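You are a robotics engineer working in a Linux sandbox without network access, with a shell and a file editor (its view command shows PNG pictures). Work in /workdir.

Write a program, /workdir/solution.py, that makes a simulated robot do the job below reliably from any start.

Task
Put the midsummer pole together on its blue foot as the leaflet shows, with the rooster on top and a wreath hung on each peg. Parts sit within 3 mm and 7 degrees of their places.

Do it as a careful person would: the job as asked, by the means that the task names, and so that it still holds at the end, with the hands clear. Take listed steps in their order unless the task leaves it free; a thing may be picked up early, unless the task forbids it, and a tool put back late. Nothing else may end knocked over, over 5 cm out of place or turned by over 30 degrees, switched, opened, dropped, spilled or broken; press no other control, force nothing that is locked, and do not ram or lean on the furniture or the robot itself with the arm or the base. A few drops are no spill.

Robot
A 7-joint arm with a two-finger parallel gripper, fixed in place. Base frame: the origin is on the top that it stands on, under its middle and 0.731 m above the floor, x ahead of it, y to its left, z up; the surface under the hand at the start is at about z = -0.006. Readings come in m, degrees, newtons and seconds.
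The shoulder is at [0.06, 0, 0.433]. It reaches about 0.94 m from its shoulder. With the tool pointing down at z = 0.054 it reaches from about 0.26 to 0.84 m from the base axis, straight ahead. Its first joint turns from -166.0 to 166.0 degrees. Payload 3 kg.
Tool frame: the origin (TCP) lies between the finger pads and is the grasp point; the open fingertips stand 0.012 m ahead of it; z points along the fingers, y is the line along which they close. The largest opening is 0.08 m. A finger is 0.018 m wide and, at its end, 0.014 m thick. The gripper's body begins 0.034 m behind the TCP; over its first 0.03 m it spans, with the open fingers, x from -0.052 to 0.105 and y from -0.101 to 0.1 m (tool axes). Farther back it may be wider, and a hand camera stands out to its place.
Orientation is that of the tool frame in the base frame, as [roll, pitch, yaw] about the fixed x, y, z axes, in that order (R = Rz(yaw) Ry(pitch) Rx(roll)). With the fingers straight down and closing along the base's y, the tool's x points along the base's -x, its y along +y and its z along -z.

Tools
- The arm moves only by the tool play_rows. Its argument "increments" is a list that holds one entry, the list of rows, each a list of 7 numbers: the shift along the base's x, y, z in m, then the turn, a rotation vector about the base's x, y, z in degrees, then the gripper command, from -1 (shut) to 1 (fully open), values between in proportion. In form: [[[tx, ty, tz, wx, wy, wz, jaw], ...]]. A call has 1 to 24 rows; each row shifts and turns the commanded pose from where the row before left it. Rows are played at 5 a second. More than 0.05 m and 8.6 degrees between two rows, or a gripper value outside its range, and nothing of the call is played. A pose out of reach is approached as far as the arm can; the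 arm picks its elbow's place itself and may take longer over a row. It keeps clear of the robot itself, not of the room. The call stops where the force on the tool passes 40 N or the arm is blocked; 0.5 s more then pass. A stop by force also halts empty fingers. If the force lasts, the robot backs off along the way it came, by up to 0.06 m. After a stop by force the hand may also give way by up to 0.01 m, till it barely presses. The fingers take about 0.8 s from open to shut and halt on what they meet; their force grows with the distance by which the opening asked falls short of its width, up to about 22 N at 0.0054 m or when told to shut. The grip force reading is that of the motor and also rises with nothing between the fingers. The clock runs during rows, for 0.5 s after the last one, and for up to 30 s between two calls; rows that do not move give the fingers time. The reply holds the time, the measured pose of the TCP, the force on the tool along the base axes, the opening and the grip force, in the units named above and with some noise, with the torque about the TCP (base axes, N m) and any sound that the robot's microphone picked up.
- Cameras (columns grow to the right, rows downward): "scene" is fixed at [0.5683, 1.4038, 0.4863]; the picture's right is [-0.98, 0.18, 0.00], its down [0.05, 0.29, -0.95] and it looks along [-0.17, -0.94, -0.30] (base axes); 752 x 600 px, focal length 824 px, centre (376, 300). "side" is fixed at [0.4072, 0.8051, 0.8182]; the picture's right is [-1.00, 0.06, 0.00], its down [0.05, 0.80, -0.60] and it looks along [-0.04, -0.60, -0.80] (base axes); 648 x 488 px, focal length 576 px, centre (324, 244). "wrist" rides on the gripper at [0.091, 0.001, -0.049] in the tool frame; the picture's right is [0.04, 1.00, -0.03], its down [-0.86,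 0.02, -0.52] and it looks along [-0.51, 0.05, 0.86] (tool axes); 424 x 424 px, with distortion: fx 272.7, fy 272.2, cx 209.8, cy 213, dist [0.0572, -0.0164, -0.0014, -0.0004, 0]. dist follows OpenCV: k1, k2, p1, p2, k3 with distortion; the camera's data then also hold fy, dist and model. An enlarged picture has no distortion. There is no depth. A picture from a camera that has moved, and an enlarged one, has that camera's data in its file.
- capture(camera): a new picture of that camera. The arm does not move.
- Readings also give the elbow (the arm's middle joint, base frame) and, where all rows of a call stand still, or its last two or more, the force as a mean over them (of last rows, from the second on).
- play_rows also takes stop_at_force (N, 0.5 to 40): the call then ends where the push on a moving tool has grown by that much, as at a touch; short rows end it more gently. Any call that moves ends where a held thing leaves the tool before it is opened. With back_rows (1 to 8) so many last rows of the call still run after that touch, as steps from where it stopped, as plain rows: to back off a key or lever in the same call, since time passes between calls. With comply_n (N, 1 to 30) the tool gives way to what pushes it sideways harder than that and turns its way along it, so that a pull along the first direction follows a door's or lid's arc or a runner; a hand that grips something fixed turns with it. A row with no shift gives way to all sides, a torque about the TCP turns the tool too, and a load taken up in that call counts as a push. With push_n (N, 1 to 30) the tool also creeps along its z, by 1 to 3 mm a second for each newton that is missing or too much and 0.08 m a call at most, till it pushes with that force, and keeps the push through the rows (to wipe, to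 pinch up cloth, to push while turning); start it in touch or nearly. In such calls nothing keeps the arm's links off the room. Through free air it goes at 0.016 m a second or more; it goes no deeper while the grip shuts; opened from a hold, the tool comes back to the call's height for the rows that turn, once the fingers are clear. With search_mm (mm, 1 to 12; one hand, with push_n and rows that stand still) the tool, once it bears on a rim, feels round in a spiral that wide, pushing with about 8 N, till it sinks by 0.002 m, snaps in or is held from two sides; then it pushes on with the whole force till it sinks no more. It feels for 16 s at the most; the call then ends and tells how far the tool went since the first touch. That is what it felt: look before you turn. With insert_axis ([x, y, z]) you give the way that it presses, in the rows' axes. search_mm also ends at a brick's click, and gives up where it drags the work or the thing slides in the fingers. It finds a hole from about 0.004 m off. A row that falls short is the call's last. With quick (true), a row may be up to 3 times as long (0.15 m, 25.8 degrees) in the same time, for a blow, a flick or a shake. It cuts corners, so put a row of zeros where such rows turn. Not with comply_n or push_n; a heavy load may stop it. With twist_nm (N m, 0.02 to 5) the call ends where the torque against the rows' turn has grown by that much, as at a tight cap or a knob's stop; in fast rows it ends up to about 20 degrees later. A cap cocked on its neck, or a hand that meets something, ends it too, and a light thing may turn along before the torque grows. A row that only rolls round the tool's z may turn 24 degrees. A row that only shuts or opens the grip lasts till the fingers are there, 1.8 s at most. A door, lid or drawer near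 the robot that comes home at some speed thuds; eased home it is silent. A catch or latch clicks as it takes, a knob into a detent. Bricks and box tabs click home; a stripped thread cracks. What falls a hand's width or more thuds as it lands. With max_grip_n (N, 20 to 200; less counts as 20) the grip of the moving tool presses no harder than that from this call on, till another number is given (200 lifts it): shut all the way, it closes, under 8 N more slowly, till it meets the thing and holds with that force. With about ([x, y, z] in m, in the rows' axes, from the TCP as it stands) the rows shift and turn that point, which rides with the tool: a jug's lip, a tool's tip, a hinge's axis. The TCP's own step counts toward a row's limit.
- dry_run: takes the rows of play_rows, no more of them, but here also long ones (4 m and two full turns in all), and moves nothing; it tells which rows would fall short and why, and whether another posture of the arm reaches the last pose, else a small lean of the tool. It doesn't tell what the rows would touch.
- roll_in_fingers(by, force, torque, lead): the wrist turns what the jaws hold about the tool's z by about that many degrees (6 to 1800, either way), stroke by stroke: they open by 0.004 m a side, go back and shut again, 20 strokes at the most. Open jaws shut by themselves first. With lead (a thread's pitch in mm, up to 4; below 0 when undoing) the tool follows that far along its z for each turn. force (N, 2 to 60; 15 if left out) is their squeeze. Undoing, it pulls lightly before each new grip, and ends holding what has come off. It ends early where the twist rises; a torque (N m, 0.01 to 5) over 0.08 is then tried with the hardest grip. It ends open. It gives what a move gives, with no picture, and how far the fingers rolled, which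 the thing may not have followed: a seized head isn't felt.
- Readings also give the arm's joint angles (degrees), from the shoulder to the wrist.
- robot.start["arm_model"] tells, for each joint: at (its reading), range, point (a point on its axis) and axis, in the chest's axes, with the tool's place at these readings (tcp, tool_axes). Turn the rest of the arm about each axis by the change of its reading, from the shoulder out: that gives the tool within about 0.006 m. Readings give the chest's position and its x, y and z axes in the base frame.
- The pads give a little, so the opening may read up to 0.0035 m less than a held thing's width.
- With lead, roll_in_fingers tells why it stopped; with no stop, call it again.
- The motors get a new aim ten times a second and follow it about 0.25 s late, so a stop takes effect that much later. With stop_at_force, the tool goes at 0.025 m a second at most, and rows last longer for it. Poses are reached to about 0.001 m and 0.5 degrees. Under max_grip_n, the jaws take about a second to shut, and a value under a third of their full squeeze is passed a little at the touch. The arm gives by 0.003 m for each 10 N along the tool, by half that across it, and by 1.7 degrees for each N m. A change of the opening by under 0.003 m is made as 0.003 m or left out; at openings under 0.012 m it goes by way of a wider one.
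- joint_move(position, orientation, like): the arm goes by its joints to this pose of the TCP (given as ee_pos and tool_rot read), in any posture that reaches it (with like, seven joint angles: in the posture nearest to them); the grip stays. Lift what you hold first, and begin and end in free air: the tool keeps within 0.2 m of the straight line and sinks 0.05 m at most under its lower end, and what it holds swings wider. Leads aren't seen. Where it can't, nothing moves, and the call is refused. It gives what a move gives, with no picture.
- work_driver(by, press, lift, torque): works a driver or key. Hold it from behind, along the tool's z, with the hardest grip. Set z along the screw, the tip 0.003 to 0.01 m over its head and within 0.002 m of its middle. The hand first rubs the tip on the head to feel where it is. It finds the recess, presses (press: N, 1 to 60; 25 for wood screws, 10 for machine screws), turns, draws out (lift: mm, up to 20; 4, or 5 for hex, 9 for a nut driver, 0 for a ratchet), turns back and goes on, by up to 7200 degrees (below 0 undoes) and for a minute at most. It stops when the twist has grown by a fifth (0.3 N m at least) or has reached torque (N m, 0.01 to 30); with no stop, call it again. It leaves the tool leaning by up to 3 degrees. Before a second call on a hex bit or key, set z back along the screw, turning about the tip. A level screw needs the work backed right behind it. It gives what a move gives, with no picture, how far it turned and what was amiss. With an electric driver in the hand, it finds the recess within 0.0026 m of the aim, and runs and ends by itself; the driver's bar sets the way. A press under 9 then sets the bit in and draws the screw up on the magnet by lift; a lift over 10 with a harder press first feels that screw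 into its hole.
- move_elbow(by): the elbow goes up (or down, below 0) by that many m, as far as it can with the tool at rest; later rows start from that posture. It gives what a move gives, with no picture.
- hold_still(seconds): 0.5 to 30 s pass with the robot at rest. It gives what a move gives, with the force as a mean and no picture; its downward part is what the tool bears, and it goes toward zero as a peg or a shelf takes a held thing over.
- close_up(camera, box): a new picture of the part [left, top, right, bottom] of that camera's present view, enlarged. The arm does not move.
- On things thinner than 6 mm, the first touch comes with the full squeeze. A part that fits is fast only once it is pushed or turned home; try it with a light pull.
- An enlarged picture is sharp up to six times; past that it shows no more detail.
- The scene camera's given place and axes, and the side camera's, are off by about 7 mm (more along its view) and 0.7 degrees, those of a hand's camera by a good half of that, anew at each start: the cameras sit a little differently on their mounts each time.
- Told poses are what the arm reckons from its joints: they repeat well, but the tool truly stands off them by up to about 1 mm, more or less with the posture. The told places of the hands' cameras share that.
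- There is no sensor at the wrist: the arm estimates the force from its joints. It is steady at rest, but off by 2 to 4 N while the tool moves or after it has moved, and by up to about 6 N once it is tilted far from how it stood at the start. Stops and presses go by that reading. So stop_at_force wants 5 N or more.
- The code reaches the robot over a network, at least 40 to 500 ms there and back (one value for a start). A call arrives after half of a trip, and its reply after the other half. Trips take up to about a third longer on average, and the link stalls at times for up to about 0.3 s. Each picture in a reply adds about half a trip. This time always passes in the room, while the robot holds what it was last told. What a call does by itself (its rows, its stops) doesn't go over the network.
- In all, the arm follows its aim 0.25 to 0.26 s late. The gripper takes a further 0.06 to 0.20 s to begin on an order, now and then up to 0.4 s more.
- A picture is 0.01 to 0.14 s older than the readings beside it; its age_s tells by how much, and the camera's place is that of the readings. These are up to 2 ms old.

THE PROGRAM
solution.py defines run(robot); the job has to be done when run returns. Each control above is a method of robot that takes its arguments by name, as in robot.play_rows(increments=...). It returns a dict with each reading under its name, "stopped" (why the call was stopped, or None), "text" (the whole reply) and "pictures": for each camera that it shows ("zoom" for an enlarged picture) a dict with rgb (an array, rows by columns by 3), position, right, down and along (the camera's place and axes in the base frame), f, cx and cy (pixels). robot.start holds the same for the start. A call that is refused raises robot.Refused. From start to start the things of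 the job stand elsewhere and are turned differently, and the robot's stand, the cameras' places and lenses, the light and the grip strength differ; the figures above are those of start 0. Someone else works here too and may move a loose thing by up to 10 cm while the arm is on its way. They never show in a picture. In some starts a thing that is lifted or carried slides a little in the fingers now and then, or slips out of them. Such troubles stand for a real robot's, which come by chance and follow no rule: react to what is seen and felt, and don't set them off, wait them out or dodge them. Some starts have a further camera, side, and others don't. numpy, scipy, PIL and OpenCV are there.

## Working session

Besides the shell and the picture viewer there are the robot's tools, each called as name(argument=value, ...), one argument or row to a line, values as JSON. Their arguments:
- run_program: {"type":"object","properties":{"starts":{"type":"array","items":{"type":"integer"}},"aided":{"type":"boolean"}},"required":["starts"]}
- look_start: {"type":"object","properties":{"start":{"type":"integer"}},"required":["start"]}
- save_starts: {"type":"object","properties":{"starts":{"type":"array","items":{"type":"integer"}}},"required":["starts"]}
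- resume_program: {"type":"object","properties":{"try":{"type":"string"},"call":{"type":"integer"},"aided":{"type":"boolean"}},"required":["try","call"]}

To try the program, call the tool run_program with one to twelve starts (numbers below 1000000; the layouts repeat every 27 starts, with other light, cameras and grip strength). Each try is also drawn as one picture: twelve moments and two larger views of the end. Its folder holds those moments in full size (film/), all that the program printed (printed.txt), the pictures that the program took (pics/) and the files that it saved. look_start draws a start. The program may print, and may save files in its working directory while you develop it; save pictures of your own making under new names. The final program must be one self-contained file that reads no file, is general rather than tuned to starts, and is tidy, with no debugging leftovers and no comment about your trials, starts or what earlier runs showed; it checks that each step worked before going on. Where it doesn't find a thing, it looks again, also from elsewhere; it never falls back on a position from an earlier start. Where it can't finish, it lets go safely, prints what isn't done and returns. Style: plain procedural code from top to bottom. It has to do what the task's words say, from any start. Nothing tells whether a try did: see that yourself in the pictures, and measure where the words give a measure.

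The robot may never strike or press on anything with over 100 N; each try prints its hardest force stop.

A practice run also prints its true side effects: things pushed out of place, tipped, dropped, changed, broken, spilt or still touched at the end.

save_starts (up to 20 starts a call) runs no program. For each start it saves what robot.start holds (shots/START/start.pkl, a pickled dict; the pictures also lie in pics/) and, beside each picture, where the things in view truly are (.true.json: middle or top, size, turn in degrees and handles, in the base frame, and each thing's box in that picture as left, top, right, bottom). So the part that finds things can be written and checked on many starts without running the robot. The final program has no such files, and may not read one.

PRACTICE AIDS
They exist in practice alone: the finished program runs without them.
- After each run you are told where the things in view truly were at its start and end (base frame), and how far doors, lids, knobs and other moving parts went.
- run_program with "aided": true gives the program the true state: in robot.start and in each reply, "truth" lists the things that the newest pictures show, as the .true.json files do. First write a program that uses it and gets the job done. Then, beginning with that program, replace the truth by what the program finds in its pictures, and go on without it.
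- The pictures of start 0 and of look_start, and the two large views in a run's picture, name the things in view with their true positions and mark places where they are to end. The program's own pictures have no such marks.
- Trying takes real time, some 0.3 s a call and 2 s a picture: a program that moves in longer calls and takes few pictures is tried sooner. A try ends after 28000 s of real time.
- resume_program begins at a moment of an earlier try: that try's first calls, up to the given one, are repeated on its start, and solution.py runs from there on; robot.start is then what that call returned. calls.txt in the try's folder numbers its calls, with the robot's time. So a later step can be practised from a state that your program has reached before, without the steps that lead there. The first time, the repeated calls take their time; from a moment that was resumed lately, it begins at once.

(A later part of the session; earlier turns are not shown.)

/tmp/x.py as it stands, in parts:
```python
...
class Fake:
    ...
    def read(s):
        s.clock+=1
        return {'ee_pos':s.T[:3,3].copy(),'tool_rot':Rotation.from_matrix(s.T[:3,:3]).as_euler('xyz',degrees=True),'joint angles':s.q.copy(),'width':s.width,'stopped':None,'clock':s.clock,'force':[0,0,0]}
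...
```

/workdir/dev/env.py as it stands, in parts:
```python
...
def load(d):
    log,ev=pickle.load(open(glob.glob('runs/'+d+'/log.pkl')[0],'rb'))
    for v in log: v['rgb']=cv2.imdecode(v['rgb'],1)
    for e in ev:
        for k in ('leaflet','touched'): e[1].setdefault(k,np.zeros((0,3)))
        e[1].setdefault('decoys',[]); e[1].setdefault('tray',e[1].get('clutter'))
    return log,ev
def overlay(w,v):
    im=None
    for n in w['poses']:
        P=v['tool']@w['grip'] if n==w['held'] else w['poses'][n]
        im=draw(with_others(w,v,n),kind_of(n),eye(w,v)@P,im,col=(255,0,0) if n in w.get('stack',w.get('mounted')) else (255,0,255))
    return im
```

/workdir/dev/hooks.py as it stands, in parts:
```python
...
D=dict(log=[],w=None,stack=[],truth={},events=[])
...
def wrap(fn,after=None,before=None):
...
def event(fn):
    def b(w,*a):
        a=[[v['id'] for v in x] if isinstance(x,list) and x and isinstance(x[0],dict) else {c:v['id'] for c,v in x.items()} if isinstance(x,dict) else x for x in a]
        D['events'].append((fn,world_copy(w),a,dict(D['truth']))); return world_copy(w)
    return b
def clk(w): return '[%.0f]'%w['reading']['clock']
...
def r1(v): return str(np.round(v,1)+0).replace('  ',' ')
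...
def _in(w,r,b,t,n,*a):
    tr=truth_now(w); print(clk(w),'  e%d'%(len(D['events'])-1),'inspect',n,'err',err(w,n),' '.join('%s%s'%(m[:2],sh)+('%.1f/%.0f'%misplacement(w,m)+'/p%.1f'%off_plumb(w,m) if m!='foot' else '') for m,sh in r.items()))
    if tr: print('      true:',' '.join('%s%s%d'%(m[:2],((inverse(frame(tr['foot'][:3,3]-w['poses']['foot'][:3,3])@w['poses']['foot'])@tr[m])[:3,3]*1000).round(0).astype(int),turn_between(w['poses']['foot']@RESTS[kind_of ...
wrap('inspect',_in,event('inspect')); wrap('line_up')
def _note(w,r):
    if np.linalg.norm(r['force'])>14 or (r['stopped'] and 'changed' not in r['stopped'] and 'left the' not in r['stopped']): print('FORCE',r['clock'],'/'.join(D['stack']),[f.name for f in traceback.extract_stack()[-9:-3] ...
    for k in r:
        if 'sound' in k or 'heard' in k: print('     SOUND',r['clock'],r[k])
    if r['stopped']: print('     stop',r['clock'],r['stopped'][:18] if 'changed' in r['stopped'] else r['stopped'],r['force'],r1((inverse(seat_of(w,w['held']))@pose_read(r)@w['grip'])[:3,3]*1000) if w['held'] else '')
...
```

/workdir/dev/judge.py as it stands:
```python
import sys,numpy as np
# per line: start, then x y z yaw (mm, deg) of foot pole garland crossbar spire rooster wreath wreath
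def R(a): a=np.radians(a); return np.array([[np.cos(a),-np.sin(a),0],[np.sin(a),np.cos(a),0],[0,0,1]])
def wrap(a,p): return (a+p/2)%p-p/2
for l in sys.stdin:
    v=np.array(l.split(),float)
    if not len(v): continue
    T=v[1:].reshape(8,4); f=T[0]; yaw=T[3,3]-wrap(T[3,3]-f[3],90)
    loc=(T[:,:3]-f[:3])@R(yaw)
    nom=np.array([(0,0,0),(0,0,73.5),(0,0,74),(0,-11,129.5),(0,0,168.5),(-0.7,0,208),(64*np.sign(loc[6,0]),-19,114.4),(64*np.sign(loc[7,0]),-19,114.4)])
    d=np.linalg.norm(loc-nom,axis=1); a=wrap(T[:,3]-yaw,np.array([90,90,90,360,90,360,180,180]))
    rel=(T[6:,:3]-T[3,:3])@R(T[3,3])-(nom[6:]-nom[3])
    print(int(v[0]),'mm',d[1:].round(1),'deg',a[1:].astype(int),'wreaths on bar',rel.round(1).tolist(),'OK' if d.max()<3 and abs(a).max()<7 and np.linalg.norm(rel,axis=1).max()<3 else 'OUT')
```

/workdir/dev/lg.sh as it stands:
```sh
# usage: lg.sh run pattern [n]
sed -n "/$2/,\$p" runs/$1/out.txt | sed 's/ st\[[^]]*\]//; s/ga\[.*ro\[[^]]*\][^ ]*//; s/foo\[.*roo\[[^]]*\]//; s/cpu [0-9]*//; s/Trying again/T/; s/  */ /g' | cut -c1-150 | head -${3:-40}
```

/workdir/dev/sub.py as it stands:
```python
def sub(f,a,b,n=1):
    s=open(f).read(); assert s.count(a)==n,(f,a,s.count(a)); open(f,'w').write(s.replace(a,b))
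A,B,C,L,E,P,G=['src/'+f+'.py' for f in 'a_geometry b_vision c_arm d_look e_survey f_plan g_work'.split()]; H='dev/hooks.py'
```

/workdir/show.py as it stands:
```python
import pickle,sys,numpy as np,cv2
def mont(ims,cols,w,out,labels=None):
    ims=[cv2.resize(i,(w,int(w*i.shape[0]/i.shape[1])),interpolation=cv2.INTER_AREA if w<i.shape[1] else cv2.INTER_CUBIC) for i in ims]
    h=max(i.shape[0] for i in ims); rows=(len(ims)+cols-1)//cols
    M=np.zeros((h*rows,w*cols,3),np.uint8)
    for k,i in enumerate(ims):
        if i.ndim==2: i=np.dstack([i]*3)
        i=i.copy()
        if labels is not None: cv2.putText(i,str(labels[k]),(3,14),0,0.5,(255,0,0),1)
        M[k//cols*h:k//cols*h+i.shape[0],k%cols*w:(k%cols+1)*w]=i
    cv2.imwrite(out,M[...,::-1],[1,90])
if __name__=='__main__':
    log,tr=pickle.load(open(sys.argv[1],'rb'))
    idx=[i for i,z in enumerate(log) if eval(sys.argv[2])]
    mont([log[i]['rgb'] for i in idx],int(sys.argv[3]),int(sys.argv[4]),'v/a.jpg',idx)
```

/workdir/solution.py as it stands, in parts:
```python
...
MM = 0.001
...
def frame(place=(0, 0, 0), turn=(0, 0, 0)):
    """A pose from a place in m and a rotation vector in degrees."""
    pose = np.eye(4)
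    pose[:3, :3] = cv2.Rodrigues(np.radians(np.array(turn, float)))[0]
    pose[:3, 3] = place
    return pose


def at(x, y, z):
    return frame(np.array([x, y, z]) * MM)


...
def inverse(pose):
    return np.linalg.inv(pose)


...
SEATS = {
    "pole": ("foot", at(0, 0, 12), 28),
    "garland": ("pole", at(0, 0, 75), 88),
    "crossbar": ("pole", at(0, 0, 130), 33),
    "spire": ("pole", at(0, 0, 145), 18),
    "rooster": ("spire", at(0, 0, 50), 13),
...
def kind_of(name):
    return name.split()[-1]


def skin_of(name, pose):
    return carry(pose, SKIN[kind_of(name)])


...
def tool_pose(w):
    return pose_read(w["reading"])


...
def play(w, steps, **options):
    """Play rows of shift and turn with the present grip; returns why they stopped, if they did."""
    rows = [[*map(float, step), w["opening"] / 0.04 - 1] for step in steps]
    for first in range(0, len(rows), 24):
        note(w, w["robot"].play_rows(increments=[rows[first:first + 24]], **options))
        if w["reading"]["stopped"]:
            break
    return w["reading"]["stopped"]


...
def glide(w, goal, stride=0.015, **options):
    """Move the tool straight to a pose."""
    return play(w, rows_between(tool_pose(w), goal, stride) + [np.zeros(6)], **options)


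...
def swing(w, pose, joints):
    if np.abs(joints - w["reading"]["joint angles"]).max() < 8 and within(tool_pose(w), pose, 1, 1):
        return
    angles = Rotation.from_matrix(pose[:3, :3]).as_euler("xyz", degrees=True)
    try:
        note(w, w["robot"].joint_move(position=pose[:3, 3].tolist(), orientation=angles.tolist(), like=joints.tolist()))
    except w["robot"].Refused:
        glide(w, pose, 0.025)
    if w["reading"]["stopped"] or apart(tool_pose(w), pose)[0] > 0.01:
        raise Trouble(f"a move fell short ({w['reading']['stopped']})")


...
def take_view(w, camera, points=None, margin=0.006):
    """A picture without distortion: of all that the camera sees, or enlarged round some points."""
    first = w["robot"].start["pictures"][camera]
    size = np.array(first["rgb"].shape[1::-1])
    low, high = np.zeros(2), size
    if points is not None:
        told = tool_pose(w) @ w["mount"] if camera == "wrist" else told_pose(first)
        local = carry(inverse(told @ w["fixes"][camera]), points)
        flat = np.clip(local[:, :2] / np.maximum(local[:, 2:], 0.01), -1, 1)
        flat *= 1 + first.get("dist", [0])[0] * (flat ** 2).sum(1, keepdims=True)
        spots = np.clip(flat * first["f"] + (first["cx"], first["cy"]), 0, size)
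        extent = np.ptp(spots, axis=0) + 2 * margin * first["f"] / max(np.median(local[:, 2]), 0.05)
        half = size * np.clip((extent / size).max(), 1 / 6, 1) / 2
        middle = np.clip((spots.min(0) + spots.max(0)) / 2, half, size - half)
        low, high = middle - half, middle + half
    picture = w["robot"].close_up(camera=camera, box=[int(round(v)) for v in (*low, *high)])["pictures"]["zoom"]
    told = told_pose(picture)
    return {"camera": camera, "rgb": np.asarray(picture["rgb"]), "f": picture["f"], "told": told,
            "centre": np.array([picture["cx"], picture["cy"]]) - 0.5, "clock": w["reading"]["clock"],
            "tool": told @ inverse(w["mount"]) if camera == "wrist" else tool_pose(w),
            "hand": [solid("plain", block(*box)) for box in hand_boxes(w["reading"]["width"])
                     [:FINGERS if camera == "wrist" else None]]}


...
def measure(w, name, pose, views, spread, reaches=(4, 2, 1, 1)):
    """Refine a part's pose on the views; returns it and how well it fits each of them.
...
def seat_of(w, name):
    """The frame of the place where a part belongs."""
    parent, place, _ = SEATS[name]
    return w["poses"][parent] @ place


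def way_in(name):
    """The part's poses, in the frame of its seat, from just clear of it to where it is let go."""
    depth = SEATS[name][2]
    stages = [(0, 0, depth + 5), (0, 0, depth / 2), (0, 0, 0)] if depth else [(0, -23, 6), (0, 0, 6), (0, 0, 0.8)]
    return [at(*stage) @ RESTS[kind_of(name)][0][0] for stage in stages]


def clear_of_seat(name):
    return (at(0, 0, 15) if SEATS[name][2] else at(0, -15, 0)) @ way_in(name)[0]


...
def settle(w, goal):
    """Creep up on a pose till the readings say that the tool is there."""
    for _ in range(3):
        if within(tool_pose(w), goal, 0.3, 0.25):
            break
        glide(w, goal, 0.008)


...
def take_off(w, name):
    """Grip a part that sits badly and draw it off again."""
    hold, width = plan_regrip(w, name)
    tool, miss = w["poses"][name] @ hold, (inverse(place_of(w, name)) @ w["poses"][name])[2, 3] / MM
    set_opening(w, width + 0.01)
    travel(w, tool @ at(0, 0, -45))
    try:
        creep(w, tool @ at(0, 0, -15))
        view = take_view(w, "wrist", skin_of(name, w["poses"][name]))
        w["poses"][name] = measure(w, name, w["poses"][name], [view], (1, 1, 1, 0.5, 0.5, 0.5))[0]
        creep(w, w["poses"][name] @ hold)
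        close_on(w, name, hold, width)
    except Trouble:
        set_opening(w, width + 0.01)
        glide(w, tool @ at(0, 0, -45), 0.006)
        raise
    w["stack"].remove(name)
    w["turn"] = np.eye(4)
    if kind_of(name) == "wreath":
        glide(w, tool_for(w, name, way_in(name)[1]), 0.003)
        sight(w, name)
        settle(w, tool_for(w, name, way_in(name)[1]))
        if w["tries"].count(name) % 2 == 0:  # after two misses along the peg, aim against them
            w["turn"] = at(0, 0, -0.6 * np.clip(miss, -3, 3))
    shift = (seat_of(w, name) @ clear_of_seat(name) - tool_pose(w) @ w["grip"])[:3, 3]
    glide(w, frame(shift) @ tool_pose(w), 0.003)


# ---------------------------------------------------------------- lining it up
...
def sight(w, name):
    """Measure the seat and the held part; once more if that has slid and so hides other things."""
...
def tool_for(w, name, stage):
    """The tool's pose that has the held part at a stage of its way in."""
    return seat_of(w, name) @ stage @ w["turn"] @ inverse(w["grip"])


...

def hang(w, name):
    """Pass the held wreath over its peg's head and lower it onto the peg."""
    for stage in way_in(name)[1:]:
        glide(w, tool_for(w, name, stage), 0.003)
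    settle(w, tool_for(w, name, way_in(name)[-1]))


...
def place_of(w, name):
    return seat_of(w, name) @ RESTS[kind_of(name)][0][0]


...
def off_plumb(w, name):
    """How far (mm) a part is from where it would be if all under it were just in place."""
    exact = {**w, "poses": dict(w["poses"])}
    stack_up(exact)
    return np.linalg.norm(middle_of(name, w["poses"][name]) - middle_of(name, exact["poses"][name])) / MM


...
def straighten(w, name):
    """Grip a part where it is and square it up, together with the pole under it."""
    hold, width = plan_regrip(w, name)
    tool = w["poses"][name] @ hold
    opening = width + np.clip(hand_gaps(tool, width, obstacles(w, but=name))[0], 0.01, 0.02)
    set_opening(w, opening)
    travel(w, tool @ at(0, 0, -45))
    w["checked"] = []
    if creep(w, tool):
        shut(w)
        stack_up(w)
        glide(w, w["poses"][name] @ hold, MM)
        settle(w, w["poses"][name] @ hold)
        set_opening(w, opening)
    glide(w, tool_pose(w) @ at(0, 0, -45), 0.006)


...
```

View /workdir/v/u1.png

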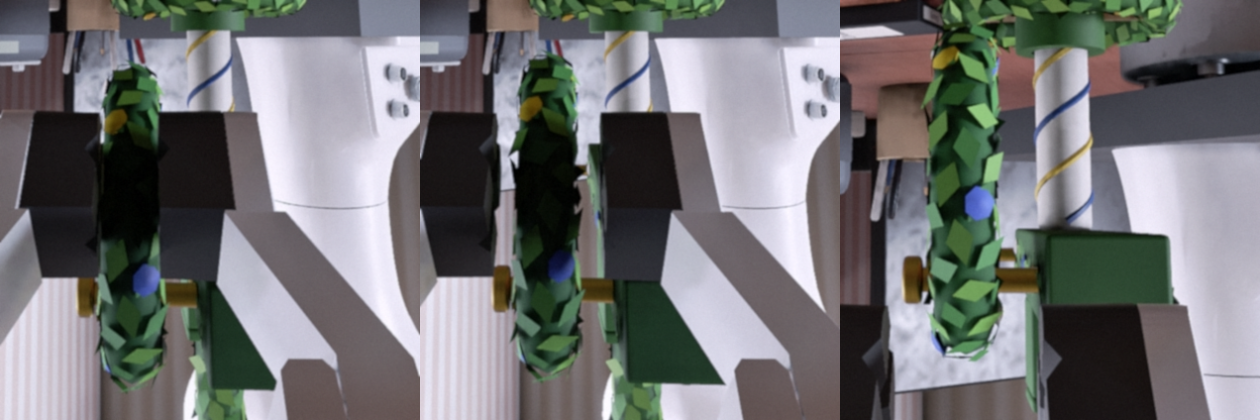

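```bash
cd /workdir && python3 - <<'E'
exec(open('dev/sub.py').read())
sub(G,'''def hang(w, name):
    """Pass the held wreath over its peg's head and lower it onto the peg."""
    for stage in way_in(name)[1:]:
        glide(w, tool_for(w, name, stage), 0.003)
    settle(w, tool_for(w, name, way_in(name)[-1]))
''','''def along_peg(w, name):
    """How far (mm) the top of the held wreath is from the middle of its peg, by a picture that shows both."""
    pose = tool_pose(w) @ w["grip"]
    view = take_view(w, "wrist", skin_of(name, pose), 0.014)
    bar, bar_seen = measure(w, "crossbar", w["poses"]["crossbar"], [view], (1, 1, 0.7, 0.3, 0.3, 0.3))
    pose, seen = measure(w, name, pose, [view], (1, 1, 0.7, 2, 2, 2))
    _, _, axis, middle = (inverse(bar @ SEATS[name][1] @ at(0, 0, 22)) @ pose)[:3].T
    return np.clip(axis @ middle / axis[1] / MM, -3, 3) if min(*bar_seen, *seen) > 0.4 else 0


def hang(w, name):
    """Pass the held wreath over its peg's head and lower it onto the middle of the peg."""
    _, over, on = way_in(name)
    glide(w, tool_for(w, name, over), 0.003)
    goal = tool_for(w, name, on)
    along = seat_of(w, name)[:3, 1]
    goal = frame(along * (along @ (tool_pose(w) - goal)[:3, 3] - along_peg(w, name) * MM)) @ goal
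    glide(w, goal, 0.003)
    settle(w, goal)
''')
sub(G,'''    tool, miss = w["poses"][name] @ hold, (inverse(place_of(w, name)) @ w["poses"][name])[2, 3] / MM
''','''    tool = w["poses"][name] @ hold
''')
sub(G,'''    if kind_of(name) == "wreath":
        glide(w, tool_for(w, name, way_in(name)[1]), 0.003)
        sight(w, name)
        settle(w, tool_for(w, name, way_in(name)[1]))
        if w["tries"].count(name) % 2 == 0:  # after two misses along the peg, aim against them
            w["turn"] = at(0, 0, -0.6 * np.clip(miss, -3, 3))
    shift = (seat_of(w, name) @ clear_of_seat(name) - tool_pose(w) @ w["grip"])[:3, 3]
    glide(w, frame(shift) @ tool_pose(w), 0.003)
''','''    try:
        if kind_of(name) == "wreath":
            glide(w, tool_for(w, name, way_in(name)[1]), 0.003)
            sight(w, name)
            settle(w, tool_for(w, name, way_in(name)[1]))
    finally:
        if w["held"]:
            shift = (seat_of(w, name) @ clear_of_seat(name) - tool_pose(w) @ w["grip"])[:3, 3]
            glide(w, frame(shift) @ tool_pose(w), 0.003)
''')
sub(H,"def _note(w,r):","""wrap('along_peg',lambda w,r,b,t,n:print(clk(w),'  e%d'%(len(D['events'])-1),'along peg %.1f'%r,'reckoned',r1((inverse(seat_of(w,n))@tool_pose(w)@w['grip'])[:3,3]*1000),D['fo'][-2:]),event('along_peg'))
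def _lg(w):
    if 'wreath' in w['held']:
        take_view(w,'wrist',skin_of(w['held'],tool_pose(w)@w['grip']),0.014); event('let_go')(w,w['held'])
wrap('let_go',None,_lg)
def _note(w,r):""")
sub(H,"+'/p%.1f'%off_plumb(w,m) if","+'/p%.1f'%off_plumb(w,m)+('/y%.1f'%(1000*(inverse(seat_of(w,m))@w['poses'][m])[1,3]) if 'wreath' in m else '') if")
E
cat src/*.py dev/hooks.py > solution.py; sed -n 1,400p runs/053_start2772/calls.txt | awk '$2>330 && $2<470' | tr '\n' ';' | sed 's/ s / /g; s/play_rows/P/g; s/joint_move/J/g; s/close_up/C/g'
```

```text
235 349.3 J;236 350.8 J;237 352.4 J;238 352.6 C;239 354.9 J;240 356.7 J;241 358.5 J;242 360.3 J;243 362.1 J;244 363.4 J;245 363.6 C;246 375.2 P;247 379.8 J;248 381.4 J;249 383.1 J;250 384.6 J;251 384.8 C;252 401.9 J;253 403.2 J;254 404.5 J;255 405.8 J;256 406.0 C;257 407.4 J;258 408.7 J;259 408.9 C;260 410.9 J;261 412.6 J;262 414.3 J;263 416.0 J;264 417.7 J;265 417.9 C;266 419.6 J;267 421.0 J;268 421.2 C;269 423.2 J;270 424.9 J;271 425.1 C;272 427.1 J;273 428.8 J;274 430.5 J;275 432.2 J;276 432.4 C;277 463.9 J;278 465.4 J;279 466.8 J;280 468.1 J;281 468.3 C;282 469.9 J;
```

run_program(
  starts=[2764,2758,2752,2754,2755,2759,2761,2769,2773,2774],
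)

```text
start 2764: the program ran to its end; ended at 681 s after 496 calls; force stops 0; side effects: none; picture: runs/057_start2764/film.png
truly, at the start (base frame, m): pole foot middle [0.41, -0.299, 0.021], turned 122.0 degrees; leafy pole middle [0.314, -0.12, 0.083], turned 129.0 degrees; spoked garland middle [0.234, -0.047, 0.008], turned -124.0 degrees; leafy crossbar middle [0.217, -0.193, 0.009], turned 123.0 degrees; pole spire middle [0.5, -0.265, 0.033], turned 110.0 degrees; gilt rooster middle [0.609, -0.431, 0.022], turned -178.0 degrees; flower wreath middle [0.469, -0.412, 0.027], turned 138.0 degrees; flower wreath middle [0.538, -0.474, 0.027], turned 138.0 degrees; midsummer pole board middle [0.394, -0.275, 0.008], turned -42.0 degrees
truly, at the end (base frame, m): pole foot middle [0.41, -0.299, 0.021], turned 122.0 degrees; leafy pole middle [0.41, -0.299, 0.095], turned -58.0 degrees; spoked garland middle [0.409, -0.299, 0.095], turned -58.0 degrees; leafy crossbar middle [0.419, -0.293, 0.151], turned 122.0 degrees; pole spire middle [0.41, -0.299, 0.19], turned 121.0 degrees; gilt rooster middle [0.411, -0.3, 0.229], turned 121.0 degrees; flower wreath middle [0.46, -0.344, 0.135], turned 122.0 degrees; flower wreath middle [0.392, -0.235, 0.136], turned -57.0 degrees; midsummer pole board middle [0.394, -0.275, 0.008], turned -42.0 degrees
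truly, parts that move: disc player lid turns from 0 (shut) to 75 (open) degrees: -0 at the start, -0 to -0 on the way, -0 at the end
The midsummer pole is put together.

start 2758: the program ran to its end; ended at 854 s after 553 calls; force stops 0; side effects: none; picture: runs/057_start2758/film.png
truly, at the start (base frame, m): pole foot middle [0.353, -0.289, 0.024], turned -65.0 degrees; leafy pole middle [0.33, -0.135, 0.086], turned -45.0 degrees; spoked garland middle [0.288, -0.042, 0.011], turned -126.0 degrees; leafy crossbar middle [0.215, -0.171, 0.012], turned -26.0 degrees; pole spire middle [0.569, -0.459, 0.036], turned 173.0 degrees; gilt rooster middle [0.578, -0.38, 0.025], turned 127.0 degrees; flower wreath middle [0.433, -0.424, 0.03], turned 130.0 degrees; flower wreath middle [0.502, -0.478, 0.03], turned 134.0 degrees; midsummer pole board middle [0.377, -0.278, 0.011], turned -50.0 degrees
truly, at the end (base frame, m): pole foot middle [0.353, -0.289, 0.024], turned -65.0 degrees; leafy pole middle [0.354, -0.289, 0.097], turned -155.0 degrees; spoked garland middle [0.353, -0.289, 0.098], turned -65.0 degrees; leafy crossbar middle [0.364, -0.284, 0.153], turned 115.0 degrees; pole spire middle [0.354, -0.289, 0.192], turned -155.0 degrees; gilt rooster middle [0.354, -0.288, 0.232], turned 114.0 degrees; flower wreath middle [0.4, -0.339, 0.138], turned 115.0 degrees; flower wreath middle [0.343, -0.223, 0.138], turned -64.0 degrees; midsummer pole board middle [0.377, -0.278, 0.011], turned -50.0 degrees
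truly, parts that move: disc player play key slides from 0 (shut) to 2 (open) mm: -0 at the start, -0 to -0 on the way, -0 at the end; disc player lid turns from 0 (shut) to 75 (open) degrees: -0 at the start, -0 to -0 on the way, -0 at the end
Trying again: the crossbar has been moved.
The midsummer pole is put together.

start 2752: the program ran to its end; ended at 756 s after 498 calls; force stops 0; side effects: none; picture: runs/057_start2752/film.png
truly, at the start (base frame, m): pole foot middle [0.387, -0.186, 0.02], turned -156.0 degrees; leafy pole middle [0.325, -0.111, 0.082], turned -144.0 degrees; spoked garland middle [0.267, 0.02, 0.007], turned -170.0 degrees; leafy crossbar middle [0.2, -0.132, 0.008], turned 142.0 degrees; pole spire middle [0.497, -0.267, 0.032], turned -162.0 degrees; gilt rooster middle [0.468, -0.248, 0.021], turned -119.0 degrees; flower wreath middle [0.464, -0.349, 0.027], turned 129.0 degrees; flower wreath middle [0.509, -0.447, 0.027], turned 134.0 degrees; midsummer pole board middle [0.386, -0.221, 0.007], turned -46.0 degrees
truly, at the end (base frame, m): pole foot middle [0.387, -0.186, 0.02], turned -156.0 degrees; leafy pole middle [0.387, -0.186, 0.094], turned 24.0 degrees; spoked garland middle [0.387, -0.186, 0.094], turned 114.0 degrees; leafy crossbar middle [0.397, -0.181, 0.15], turned 114.0 degrees; pole spire middle [0.387, -0.185, 0.189], turned -156.0 degrees; gilt rooster middle [0.387, -0.186, 0.228], turned 117.0 degrees; flower wreath middle [0.431, -0.236, 0.134], turned 113.0 degrees; flower wreath middle [0.378, -0.119, 0.134], turned 115.0 degrees; midsummer pole board middle [0.386, -0.221, 0.007], turned -46.0 degrees; midsummer pole leaflet middle [0.656, -0.05, 0.127], turned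 -55.0 degrees
truly, parts that move: disc player play key slides from 0 (shut) to 2 (open) mm: -0 at the start, -0 to -0 on the way, -0 at the end; disc player lid turns from 0 (shut) to 75 (open) degrees: -0 at the start, -0 to -0 on the way, -0 at the end
The midsummer pole is put together.

start 2754: the program ran to its end; ended at 1069 s after 706 calls; force stops 0; side effects: none; picture: runs/057_start2754/film.png
truly, at the start (base frame, m): pole foot middle [0.419, 0.272, 0.021], turned -117.0 degrees; leafy pole middle [0.516, 0.367, 0.082], turned -114.0 degrees; spoked garland middle [0.624, 0.449, 0.008], turned -147.0 degrees; leafy crossbar middle [0.47, 0.448, 0.008], turned 66.0 degrees; pole spire middle [0.277, 0.053, 0.032], turned -40.0 degrees; gilt rooster middle [0.327, 0.131, 0.022], turned 17.0 degrees; flower wreath middle [0.297, 0.167, 0.027], turned 46.0 degrees; flower wreath middle [0.222, 0.106, 0.027], turned 54.0 degrees; midsummer pole board middle [0.404, 0.27, 0.008], turned -126.0 degrees
truly, at the end (base frame, m): pole foot middle [0.419, 0.272, 0.021], turned -117.0 degrees; leafy pole middle [0.419, 0.272, 0.094], turned 153.0 degrees; spoked garland middle [0.419, 0.273, 0.095], turned -121.0 degrees; leafy crossbar middle [0.429, 0.268, 0.15], turned 63.0 degrees; pole spire middle [0.419, 0.273, 0.189], turned -117.0 degrees; gilt rooster middle [0.419, 0.272, 0.229], turned 64.0 degrees; flower wreath middle [0.406, 0.208, 0.135], turned 63.0 degrees; flower wreath middle [0.464, 0.322, 0.135], turned -116.0 degrees; midsummer pole board middle [0.404, 0.27, 0.008], turned -126.0 degrees
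truly, parts that move: disc player play key slides from 0 (shut) to 2 (open) mm: -0 at the start, -0 to -0 on the way, -0 at the end; disc player lid turns from 0 (shut) to 75 (open) degrees: -0 at the start, -0 to -0 on the way, -0 at the end
Trying again: the rooster slipped out of the fingers.
Trying again: the second wreath slipped out of the fingers.
Trying again: the second wreath did not sit well.
The midsummer pole is put together.

start 2755: the program ran to its end; ended at 856 s after 613 calls; force stops 0; side effects: none; picture: runs/057_start2755/film.png
truly, at the start (base frame, m): pole foot middle [0.422, -0.24, 0.016], turned -78.0 degrees; leafy pole middle [0.363, -0.134, 0.078], turned -118.0 degrees; spoked garland middle [0.293, 0.014, 0.003], turned -62.0 degrees; leafy crossbar middle [0.226, -0.171, 0.004], turned 137.0 degrees; pole spire middle [0.538, -0.378, 0.028], turned 150.0 degrees; gilt rooster middle [0.645, -0.376, 0.017], turned -76.0 degrees; flower wreath middle [0.455, -0.411, 0.023], turned 126.0 degrees; flower wreath middle [0.517, -0.481, 0.023], turned 124.0 degrees; disc player play key middle [0.559, 0.179, 0.03], slid to -0.0 (shut 0.0, open 0.002); radio aerial tip middle [0.59, 0.424, 0.404], slid to 0.0 (shut 0.0, open 0.17); folded glasses middle [0.517, 0.302, 0.052], turned -19.0 degrees; small troll figure middle [0.628, 0.425, 0.188], turned -58.0 degrees; disc player lid middle [0.519, 0.304, 0.025], turned to -0.0 degrees (shut 0.0, open 75.0); tall troll figure middle [0.802, 0.291, 0.219], turned -84.0 degrees; radio aerial middle [0.492, 0.473, 0.23], turned to -0.0 degrees (shut 0.0, open 115.0); disc player middle [0.549, 0.277, 0.009], turned -47.0 degrees
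truly, at the end (base frame, m): pole foot middle [0.422, -0.24, 0.016], turned -78.0 degrees; leafy pole middle [0.422, -0.24, 0.09], turned 12.0 degrees; spoked garland middle [0.421, -0.241, 0.09], turned 12.0 degrees; leafy crossbar middle [0.411, -0.243, 0.146], turned -78.0 degrees; pole spire middle [0.422, -0.241, 0.185], turned 12.0 degrees; gilt rooster middle [0.422, -0.241, 0.224], turned -78.0 degrees; flower wreath middle [0.391, -0.182, 0.131], turned 103.0 degrees; flower wreath middle [0.417, -0.307, 0.13], turned 103.0 degrees; midsummer pole board middle [0.406, -0.253, 0.003], turned -48.0 degrees
truly, parts that move: disc player play key slides from 0 (shut) to 2 (open) mm: -0 at the start, -0 to -0 on the way, -0 at the end; radio aerial tip slides from 0 (shut) to 170 (open) mm: 0 at the start, 0 to 0 on the way, 0 at the end; disc player lid turns from 0 (shut) to 75 (open) degrees: -0 at the start, -0 to -0 on the way, -0 at the end; radio aerial turns from 0 (shut) to 115 (open) degrees: -0 at the start, -0 to -0 on the way, -0 at the end; radio tuning dial turns from 0 (shut) to 280 (open) degrees: 35 at the start, 35 to 35 on the way, 35 at the end
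     SOUND 406.7 thud
Trying again: the spire slipped out of the fingers.
Trying again: the spire slipped out of the fingers.
The midsummer pole is put together.

start 2759: the program ran to its end; ended at 670 s after 484 calls; force stops 0; side effects: none; picture: runs/057_start2759/film.png
truly, at the start (base frame, m): pole foot middle [0.454, 0.129, 0.02], turned -75.0 degrees; leafy pole middle [0.28, 0.194, 0.081], turned -178.0 degrees; spoked garland middle [0.332, 0.195, 0.007], turned -30.0 degrees; leafy crossbar middle [0.235, 0.062, 0.007], turned 10.0 degrees; pole spire middle [0.685, 0.25, 0.031], turned 116.0 degrees; gilt rooster middle [0.602, 0.248, 0.021], turned 72.0 degrees; flower wreath middle [0.572, 0.1, 0.026], turned -178.0 degrees; flower wreath middle [0.664, 0.103, 0.026], turned -178.0 degrees; midsummer pole leaflet middle [0.476, 0.495, 0.127], turned 3.0 degrees; midsummer pole board middle [0.422, 0.144, 0.007], turned 2.0 degrees; black folder middle [0.841, 0.547, 0.229], turned 2.0 degrees; stack of papers middle [0.844, 0.546, 0.242], turned 3.0 degrees; stack of papers middle [0.843, 0.546, 0.216], turned 1.0 degrees; blue folder middle [0.846, 0.545, 0.255], turned 3.0 degrees; black folder middle [0.842, 0.545, 0.202], turned 2.0 degrees
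truly, at the end (base frame, m): pole foot middle [0.454, 0.129, 0.02], turned -75.0 degrees; leafy pole middle [0.454, 0.128, 0.093], turned -165.0 degrees; spoked garland middle [0.454, 0.128, 0.094], turned -164.0 degrees; leafy crossbar middle [0.457, 0.118, 0.149], turned 15.0 degrees; pole spire middle [0.454, 0.129, 0.188], turned 106.0 degrees; gilt rooster middle [0.453, 0.128, 0.228], turned 15.0 degrees; flower wreath middle [0.396, 0.095, 0.134], turned -164.0 degrees; flower wreath middle [0.521, 0.126, 0.134], turned -164.0 degrees; midsummer pole board middle [0.422, 0.144, 0.007], turned 2.0 degrees
The midsummer pole is put together.

start 2761: the program ran to its end; ended at 808 s after 490 calls; force stops 0; side effects: none; picture: runs/057_start2761/film.png
truly, at the start (base frame, m): pole foot middle [0.388, -0.218, 0.022], turned -63.0 degrees; leafy pole middle [0.318, -0.108, 0.084], turned 146.0 degrees; spoked garland middle [0.287, 0.005, 0.009], turned 160.0 degrees; leafy crossbar middle [0.224, -0.111, 0.01], turned 162.0 degrees; pole spire middle [0.519, -0.358, 0.034], turned 30.0 degrees; gilt rooster middle [0.502, -0.3, 0.023], turned 22.0 degrees; flower wreath middle [0.454, -0.371, 0.028], turned 133.0 degrees; flower wreath middle [0.508, -0.456, 0.028], turned 134.0 degrees
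truly, at the end (base frame, m): pole foot middle [0.388, -0.218, 0.022], turned -63.0 degrees; leafy pole middle [0.388, -0.218, 0.096], turned 27.0 degrees; spoked garland middle [0.388, -0.219, 0.096], turned -153.0 degrees; leafy crossbar middle [0.397, -0.213, 0.151], turned 117.0 degrees; pole spire middle [0.388, -0.218, 0.19], turned -63.0 degrees; gilt rooster middle [0.388, -0.218, 0.23], turned 116.0 degrees; flower wreath middle [0.435, -0.266, 0.136], turned 118.0 degrees; flower wreath middle [0.375, -0.152, 0.136], turned -63.0 degrees; midsummer pole board middle [0.391, -0.229, 0.009], turned -47.0 degrees
truly, parts that move: disc player play key slides from 0 (shut) to 2 (open) mm: -0 at the start, -0 to -0 on the way, -0 at the end; disc player lid turns from 0 (shut) to 75 (open) degrees: -0 at the start, -0 to -0 on the way, -0 at the end
The midsummer pole is put together.

start 2769: the program ran to its end; ended at 712 s after 531 calls; force stops 0; side effects: none; picture: runs/057_start2769/film.png
truly, at the start (base frame, m): pole foot middle [0.426, -0.259, 0.02], turned -39.0 degrees; leafy pole middle [0.377, -0.105, 0.082], turned 129.0 degrees; spoked garland middle [0.292, -0.073, 0.007], turned 111.0 degrees; leafy crossbar middle [0.247, -0.144, 0.008], turned 135.0 degrees; pole spire middle [0.552, -0.425, 0.032], turned 68.0 degrees; gilt rooster middle [0.527, -0.302, 0.021], turned -150.0 degrees; flower wreath middle [0.49, -0.373, 0.027], turned 140.0 degrees; flower wreath middle [0.523, -0.482, 0.027], turned 115.0 degrees
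truly, at the end (base frame, m): pole foot middle [0.426, -0.259, 0.02], turned -39.0 degrees; leafy pole middle [0.426, -0.259, 0.094], turned 141.0 degrees; spoked garland middle [0.426, -0.259, 0.094], turned 142.0 degrees; leafy crossbar middle [0.434, -0.251, 0.15], turned 141.0 degrees; pole spire middle [0.426, -0.259, 0.189], turned -40.0 degrees; gilt rooster middle [0.427, -0.26, 0.228], turned 142.0 degrees; flower wreath middle [0.488, -0.285, 0.134], turned -38.0 degrees; flower wreath middle [0.39, -0.203, 0.135], turned 138.0 degrees; midsummer pole board middle [0.423, -0.248, 0.007], turned -51.0 degrees
truly, parts that move: disc player play key slides from 0 (shut) to 2 (open) mm: -0 at the start, -0 to -0 on the way, -0 at the end
Trying again: the pole was not straight.
The midsummer pole is put together.

start 2773: the program ran to its end; ended at 1102 s after 724 calls; force stops 0; side effects: none; picture: runs/057_start2773/film.png
truly, at the start (base frame, m): pole foot middle [0.091, -0.386, 0.016], turned -79.0 degrees; leafy pole middle [0.176, -0.272, 0.078], turned 10.0 degrees; spoked garland middle [0.168, -0.208, 0.003], turned 99.0 degrees; leafy crossbar middle [0.048, -0.242, 0.004], turned 94.0 degrees; pole spire middle [0.21, -0.494, 0.028], turned -103.0 degrees; gilt rooster middle [0.203, -0.322, 0.017], turned -118.0 degrees; flower wreath middle [0.088, -0.569, 0.022], turned 111.0 degrees; flower wreath middle [0.099, -0.665, 0.022], turned 82.0 degrees; midsummer pole board middle [0.142, -0.418, 0.003], turned -82.0 degrees
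truly, at the end (base frame, m): pole foot middle [0.091, -0.386, 0.016], turned -79.0 degrees; leafy pole middle [0.091, -0.386, 0.09], turned -169.0 degrees; spoked garland middle [0.091, -0.385, 0.09], turned 101.0 degrees; leafy crossbar middle [0.103, -0.383, 0.146], turned 101.0 degrees; pole spire middle [0.092, -0.385, 0.185], turned 10.0 degrees; gilt rooster middle [0.092, -0.386, 0.224], turned 100.0 degrees; flower wreath middle [0.123, -0.444, 0.13], turned 101.0 degrees; flower wreath middle [0.098, -0.319, 0.13], turned 101.0 degrees; midsummer pole board middle [0.142, -0.418, 0.003], turned -82.0 degrees
truly, parts that move: disc player play key slides from 0 (shut) to 2 (open) mm: -0 at the start, -0 to -0 on the way, -0 at the end; disc player lid turns from 0 (shut) to 75 (open) degrees: -0 at the start, -0 to -0 on the way, -0 at the end
Trying again: the hand met something on its way to the garland.
Trying again: the crossbar has been moved.
Trying again: the crossbar slipped out of the fingers.
Trying again: the spire slipped out of the fingers.
The midsummer pole is put together.

start 2774: the program ran to its end; ended at 684 s after 487 calls; force stops 0; side effects: none; picture: runs/057_start2774/film.png
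truly, at the start (base frame, m): pole foot middle [0.48, -0.174, 0.021], turned -112.0 degrees; leafy pole middle [0.373, -0.025, 0.082], turned -135.0 degrees; spoked garland middle [0.266, 0.062, 0.008], turned 73.0 degrees; leafy crossbar middle [0.272, -0.056, 0.008], turned 107.0 degrees; pole spire middle [0.447, -0.051, 0.032], turned -42.0 degrees; gilt rooster middle [0.639, -0.289, 0.022], turned -99.0 degrees; flower wreath middle [0.528, -0.273, 0.027], turned -41.0 degrees; flower wreath middle [0.594, -0.352, 0.027], turned 140.0 degrees; midsummer pole leaflet middle [0.664, 0.069, 0.127], turned -37.0 degrees; midsummer pole board middle [0.444, -0.158, 0.008], turned -40.0 degrees; folded glasses middle [0.442, 0.416, 0.056], turned -8.0 degrees; shaggy troll figure middle [0.826, 0.334, 0.225], turned -94.0 degrees
truly, at the end (base frame, m): pole foot middle [0.48, -0.174, 0.021], turned -112.0 degrees; leafy pole middle [0.481, -0.174, 0.094], turned 158.0 degrees; spoked garland middle [0.481, -0.174, 0.095], turned 67.0 degrees; leafy crossbar middle [0.476, -0.185, 0.15], turned -22.0 degrees; pole spire middle [0.481, -0.175, 0.189], turned 68.0 degrees; gilt rooster middle [0.481, -0.175, 0.229], turned -22.0 degrees; flower wreath middle [0.414, -0.167, 0.135], turned -22.0 degrees; flower wreath middle [0.532, -0.216, 0.135], turned 158.0 degrees; midsummer pole board middle [0.444, -0.158, 0.008], turned -40.0 degrees
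truly, parts that move: disc player play key slides from 0 (shut) to 2 (open) mm: -0 at the start, -0 to -0 on the way, -0 at the end; disc player lid turns from 0 (shut) to 75 (open) degrees: -0 at the start, -0 to -0 on the way, -0 at the end
The midsummer pole is put together.
```

```bash
cd /workdir && python3 dev/judge.py <<'E'
2764 410 -299 21 122 410 -299 95 -58 409 -299 95 -58 419 -293 151 122 410 -299 190 121 411 -300 229 121 460 -344 135 122 392 -235 136 -57
2758 353 -289 24 -65 354 -289 97 -155 353 -289 98 -65 364 -284 153 115 354 -289 192 -155 354 -288 232 114 400 -339 138 115 343 -223 138 -64
2752 387 -186 20 -156 387 -186 94 24 387 -186 94 114 397 -181 150 114 387 -185 189 -156 387 -186 228 117 431 -236 134 113 378 -119 134 115
2754 419 272 21 -117 419 272 94 153 419 273 95 -121 429 268 150 63 419 273 189 -117 419 272 229 64 406 208 135 63 464 322 135 -116
2755 422 -240 16 -78 422 -240 90 12 421 -241 90 12 411 -243 146 -78 422 -241 185 12 422 -241 224 -78 391 -182 131 103 417 -307 130 103
2759 454 129 20 -75 454 128 93 -165 454 128 94 -164 457 118 149 15 454 129 188 106 453 128 228 15 396 95 134 -164 521 126 134 -164
2761 388 -218 22 -63 388 -218 96 27 388 -219 96 -153 397 -213 151 117 388 -218 190 -63 388 -218 230 116 435 -266 136 118 375 -152 136 -63
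2769 426 -259 20 -39 426 -259 94 141 426 -259 94 142 434 -251 150 141 426 -259 189 -40 427 -260 228 142 488 -285 134 -38 390 -203 135 138
2773 91 -386 16 -79 91 -386 90 -169 91 -385 90 101 103 -383 146 101 92 -385 185 10 92 -386 224 100 123 -444 130 101 98 -319 130 101
2774 480 -174 21 -112 481 -174 94 158 481 -174 95 67 476 -185 150 -22 481 -175 189 68 481 -175 229 -22 414 -167 135 -22 532 -216 135 158
E
for d in runs/057_*; do echo $d; sed -n '/locate first wreath/,$p' $d/out.txt | grep -E "picked|along|inspect|Trying|regrip" | sed 's/ga\[.*ro\[[^]]*\][^ ]*//; s/err \[[^]]*\]//; s/cpu [0-9]*//; s/\(width [0-9.]*\).*/\1/; s/^\[[0-9]*\]//; s/\(fi\|se\)\[[^]]*\]/\1 /g; s/ wreath//; s/  */ /g' | cut -c1-120; done
```

```text
2764 mm [0.5 1.  0.6 0.5 0.7 0.9 0.7] deg [ 0  0  0 -1 -1  0  1] wreaths on bar [[-1.0, 0.3, -0.9], [-0.5, 0.2, 0.1]] OK
2758 mm [1.1 0.  1.2 1.1 1.8 2.8 0.4] deg [ 0  0  0  0 -1  0  1] wreaths on bar [[-1.1, -1.4, 0.1], [0.2, 1.3, 0.1]] OK
2752 mm [0.5 0.  0.7 1.1 0.7 1.  1. ] deg [ 0  0  0  0  3 -1  1] wreaths on bar [[-0.1, -0.7, -0.9], [0.4, 0.1, -0.9]] OK
2754 mm [0.5 1.  1.1 1.1 0.7 1.9 1.9] deg [ 0 -4  0  0  1  0  1] wreaths on bar [[0.1, 1.3, 0.1], [0.0, 1.3, 0.1]] OK
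2755 mm [0.5 1.4 0.9 1.1 1.7 1.3 0.7] deg [0 0 0 0 0 1 1] wreaths on bar [[0.2, 1.1, 0.1], [-0.2, 0.6, -0.9]] OK
2759 mm [1.1 1.  0.6 0.5 0.9 1.5 1.3] deg [0 1 0 1 0 1 1] wreaths on bar [[-0.9, 1.6, 0.1], [-0.1, -0.8, 0.1]] OK
2761 mm [0.5 1.  0.9 0.5 0.7 1.2 1. ] deg [ 0  0  0  0 -1  1  0] wreaths on bar [[-0.5, -1.8, 0.1], [0.3, -0.1, 0.1]] OK
2769 mm [0.5 0.  1.3 0.5 0.7 0.7 2.1] deg [ 0  1  0 -1  1  1 -3] wreaths on bar [[0.6, 0.4, -0.9], [0.4, -1.6, 0.1]] OK
2773 mm [0.5 1.  1.6 1.5 1.1 1.7 0.9] deg [ 0  0  0 -1 -1  0  0] wreaths on bar [[0.3, 0.0, -0.9], [-0.2, 0.7, -0.9]] OK
2774 mm [1.1 1.  1.  1.5 2.1 0.9 0.6] deg [ 0 -1  0  0  0  0  0] wreaths on bar [[-0.2, 1.5, 0.1], [-0.5, 0.2, 0.1]] OK
runs/057_start2752
 picked, width 8.6
 e62 along peg -1.2 reckoned [0.8 0.7 5.5] [array([0.42]), array([0.81])]
 e64 inspect first fi 0.9/1/p3.7/y-0.3
 picked, width 9.0
 e75 along peg 0.1 reckoned [0.8 0.4 5.6] [array([0.82]), array([0.73])]
 e77 inspect second fi 1.3/0/p1.5/y-0.3 se 1.5/0/p1.3/y0.1
runs/057_start2754
 picked, width 8.6
 e69 along peg 1.0 reckoned [ 1.1 -0.2 6.2] [array([0.51]), array([0.74])]
 e71 inspect first fi 1.6/1/p7.0/y0.2
 picked, width 53.1
Trying again: the second slipped out of the fingers.
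 picked, width 9.9
 e85 along peg -0.6 reckoned [ 0.2 -0.3 6.1] [array([0.74]), array([0.73])]
 e87 inspect second fi 0.3/1/p1.2/y0.1 se 1.7/8/p0.9/y1.4
 regrip h195 t59 [ 19.09 -13.63 0. ] 
 e90 inspect spire fi 1.4/1/p5.9/y0.4
Trying again: the second did not sit well.
 e97 along peg 0.4 reckoned [0.3 0.1 5.5] [array([0.81]), array([0.78])]
 e99 inspect second fi 0.9/1/p1.3/y-0.3 se 1.4/1/p2.1/y0.5
runs/057_start2755
 picked, width 8.7
 e68 along peg 0.6 reckoned [-0.6 0.4 5.5] [array([0.76]), array([0.79])]
 e70 inspect first fi 2.3/1/p6.8/y-0.2
 picked, width 8.9
 e79 along peg 0.9 reckoned [-0.2 0.2 6.2] [array([0.75]), array([0.75])]
 e81 inspect second fi 0.7/2/p0.8/y0.0 se 1.8/1/p1.3/y-1.1
runs/057_start2758
 picked, width 8.6
 e76 along peg 0.0 reckoned [-0.2 -0.6 5.6] [array([0.]), array([0.74])]
 e78 inspect first fi 2.0/1/p5.7/y-1.4
 picked, width 51.8
 e87 along peg 1.3 reckoned [0. 0.9 6.3] [array([0.77]), array([0.75])]
 e89 inspect second fi 2.1/1/p1.8/y-1.7 se 1.9/1/p1.6/y-0.1
runs/057_start2759
 picked, width 52.2
 e60 along peg 0.6 reckoned [-0.4 0.1 5.3] [array([0.83]), array([0.69])]
 e62 inspect first fi 1.9/0/p4.3/y1.0
 picked, width 8.7
 e71 along peg 0.0 reckoned [-0.7 -0.3 6.4] [array([0.]), array([0.78])]
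 e73 inspect second fi 2.3/1/p2.6/y1.5 se 1.3/1/p0.8/y-1.3
runs/057_start2761
 picked, width 8.4
 e68 along peg 0.0 reckoned [1.1 0.4 6.5] [array([0.]), array([0.8])]
 e70 inspect first fi 2.6/1/p7.9/y-0.7
 picked, width 52.0
 e79 along peg 1.1 reckoned [-0.2 -0.3 6.3] [array([0.8]), array([0.73])]
 e81 inspect second fi 1.5/0/p1.3/y-1.5 se 1.7/1/p2.2/y-1.4
runs/057_start2764
 picked, width 8.6
 e66 along peg 0.0 reckoned [0.3 0.9 5.9] [array([0.21]), array([0.76])]
 e68 inspect first fi 2.2/1/p2.6/y0.3
 picked, width 52.0
 e77 along peg -0.1 reckoned [ 0.8 -0.7 6.6] [array([0.81]), array([0.71])]
 e79 inspect second fi 0.3/0/p1.4/y0.2 se 1.6/0/p1.2/y0.1
runs/057_start2769
 picked, width 8.7
 e66 along peg -1.4 reckoned [ 0.3 -0.9 6.2] [array([0.69]), array([0.84])]
 e68 inspect first fi 2.3/1/p5.8/y0.0
 e69 inspect rooster fi 2.1/2/p5.3/y0.1
 picked, width 53.6
 e78 along peg 0.8 reckoned [0.8 0.4 5.4] [array([0.8]), array([0.69])]
 e80 inspect second fi 1.1/1/p1.8/y-0.1 se 1.3/2/p3.0/y-0.8
 regrip h1 t0 [ 0. 0. 28.] 
Trying again: the pole was not straight.
 e81 inspect second fi 1.4/2/p1.3/y0.6 se 2.5/3/p2.4/y-2.4
runs/057_start2773
 picked, width 8.8
 e85 along peg 0.0 reckoned [-0.5 -0.5 5.8] [array([0.]), array([0.79])]
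 e87 inspect first fi 1.7/0/p7.5/y-0.7
 picked, width 52.6
 e98 along peg -0.2 reckoned [-0.2 -0.2 5.3] [array([0.81]), array([0.72])]
 e100 inspect second fi 1.2/1/p2.5/y-0.8 se 1.1/0/p0.9/y-0.5
runs/057_start2774
 picked, width 53.3
 e68 along peg -0.4 reckoned [0.6 0. 6.1] [array([0.81]), array([0.68])]
 e70 inspect first fi 1.8/0/p5.9/y1.1
 picked, width 8.6
 e79 along peg 0.0 reckoned [0.4 0.8 5.3] [array([0.]), array([0.74])]
 e81 inspect second fi 1.3/1/p0.9/y1.1 se 0.7/1/p0.6/y-0.6
```

```bash
cd /workdir && cat > dev/u5.py <<'E'
exec(open('dev/env.py').read())
np.set_printoptions(precision=1)
ims=[]
for d,i in (('057_start2758',76),('057_start2759',71),('057_start2761',68),('057_start2764',66),('057_start2773',85),('057_start2774',79)):
    log,ev=load(d)
    w=dict(ev[i][1]); n=ev[i][2][0]
    k=[v['id'] for v in log if 'along_peg:'+n in v['tag']][0]
    for v in log[k:k+2]: ims.append(cv2.resize(overlay(w,v),(320,320),interpolation=cv2.INTER_AREA))
cv2.imwrite('v/u1.png',np.vstack([np.hstack(ims[i:i+4]) for i in range(0,len(ims),4)])[...,::-1])
E
python3 - < dev/u5.py
```

```text
(no output)
```

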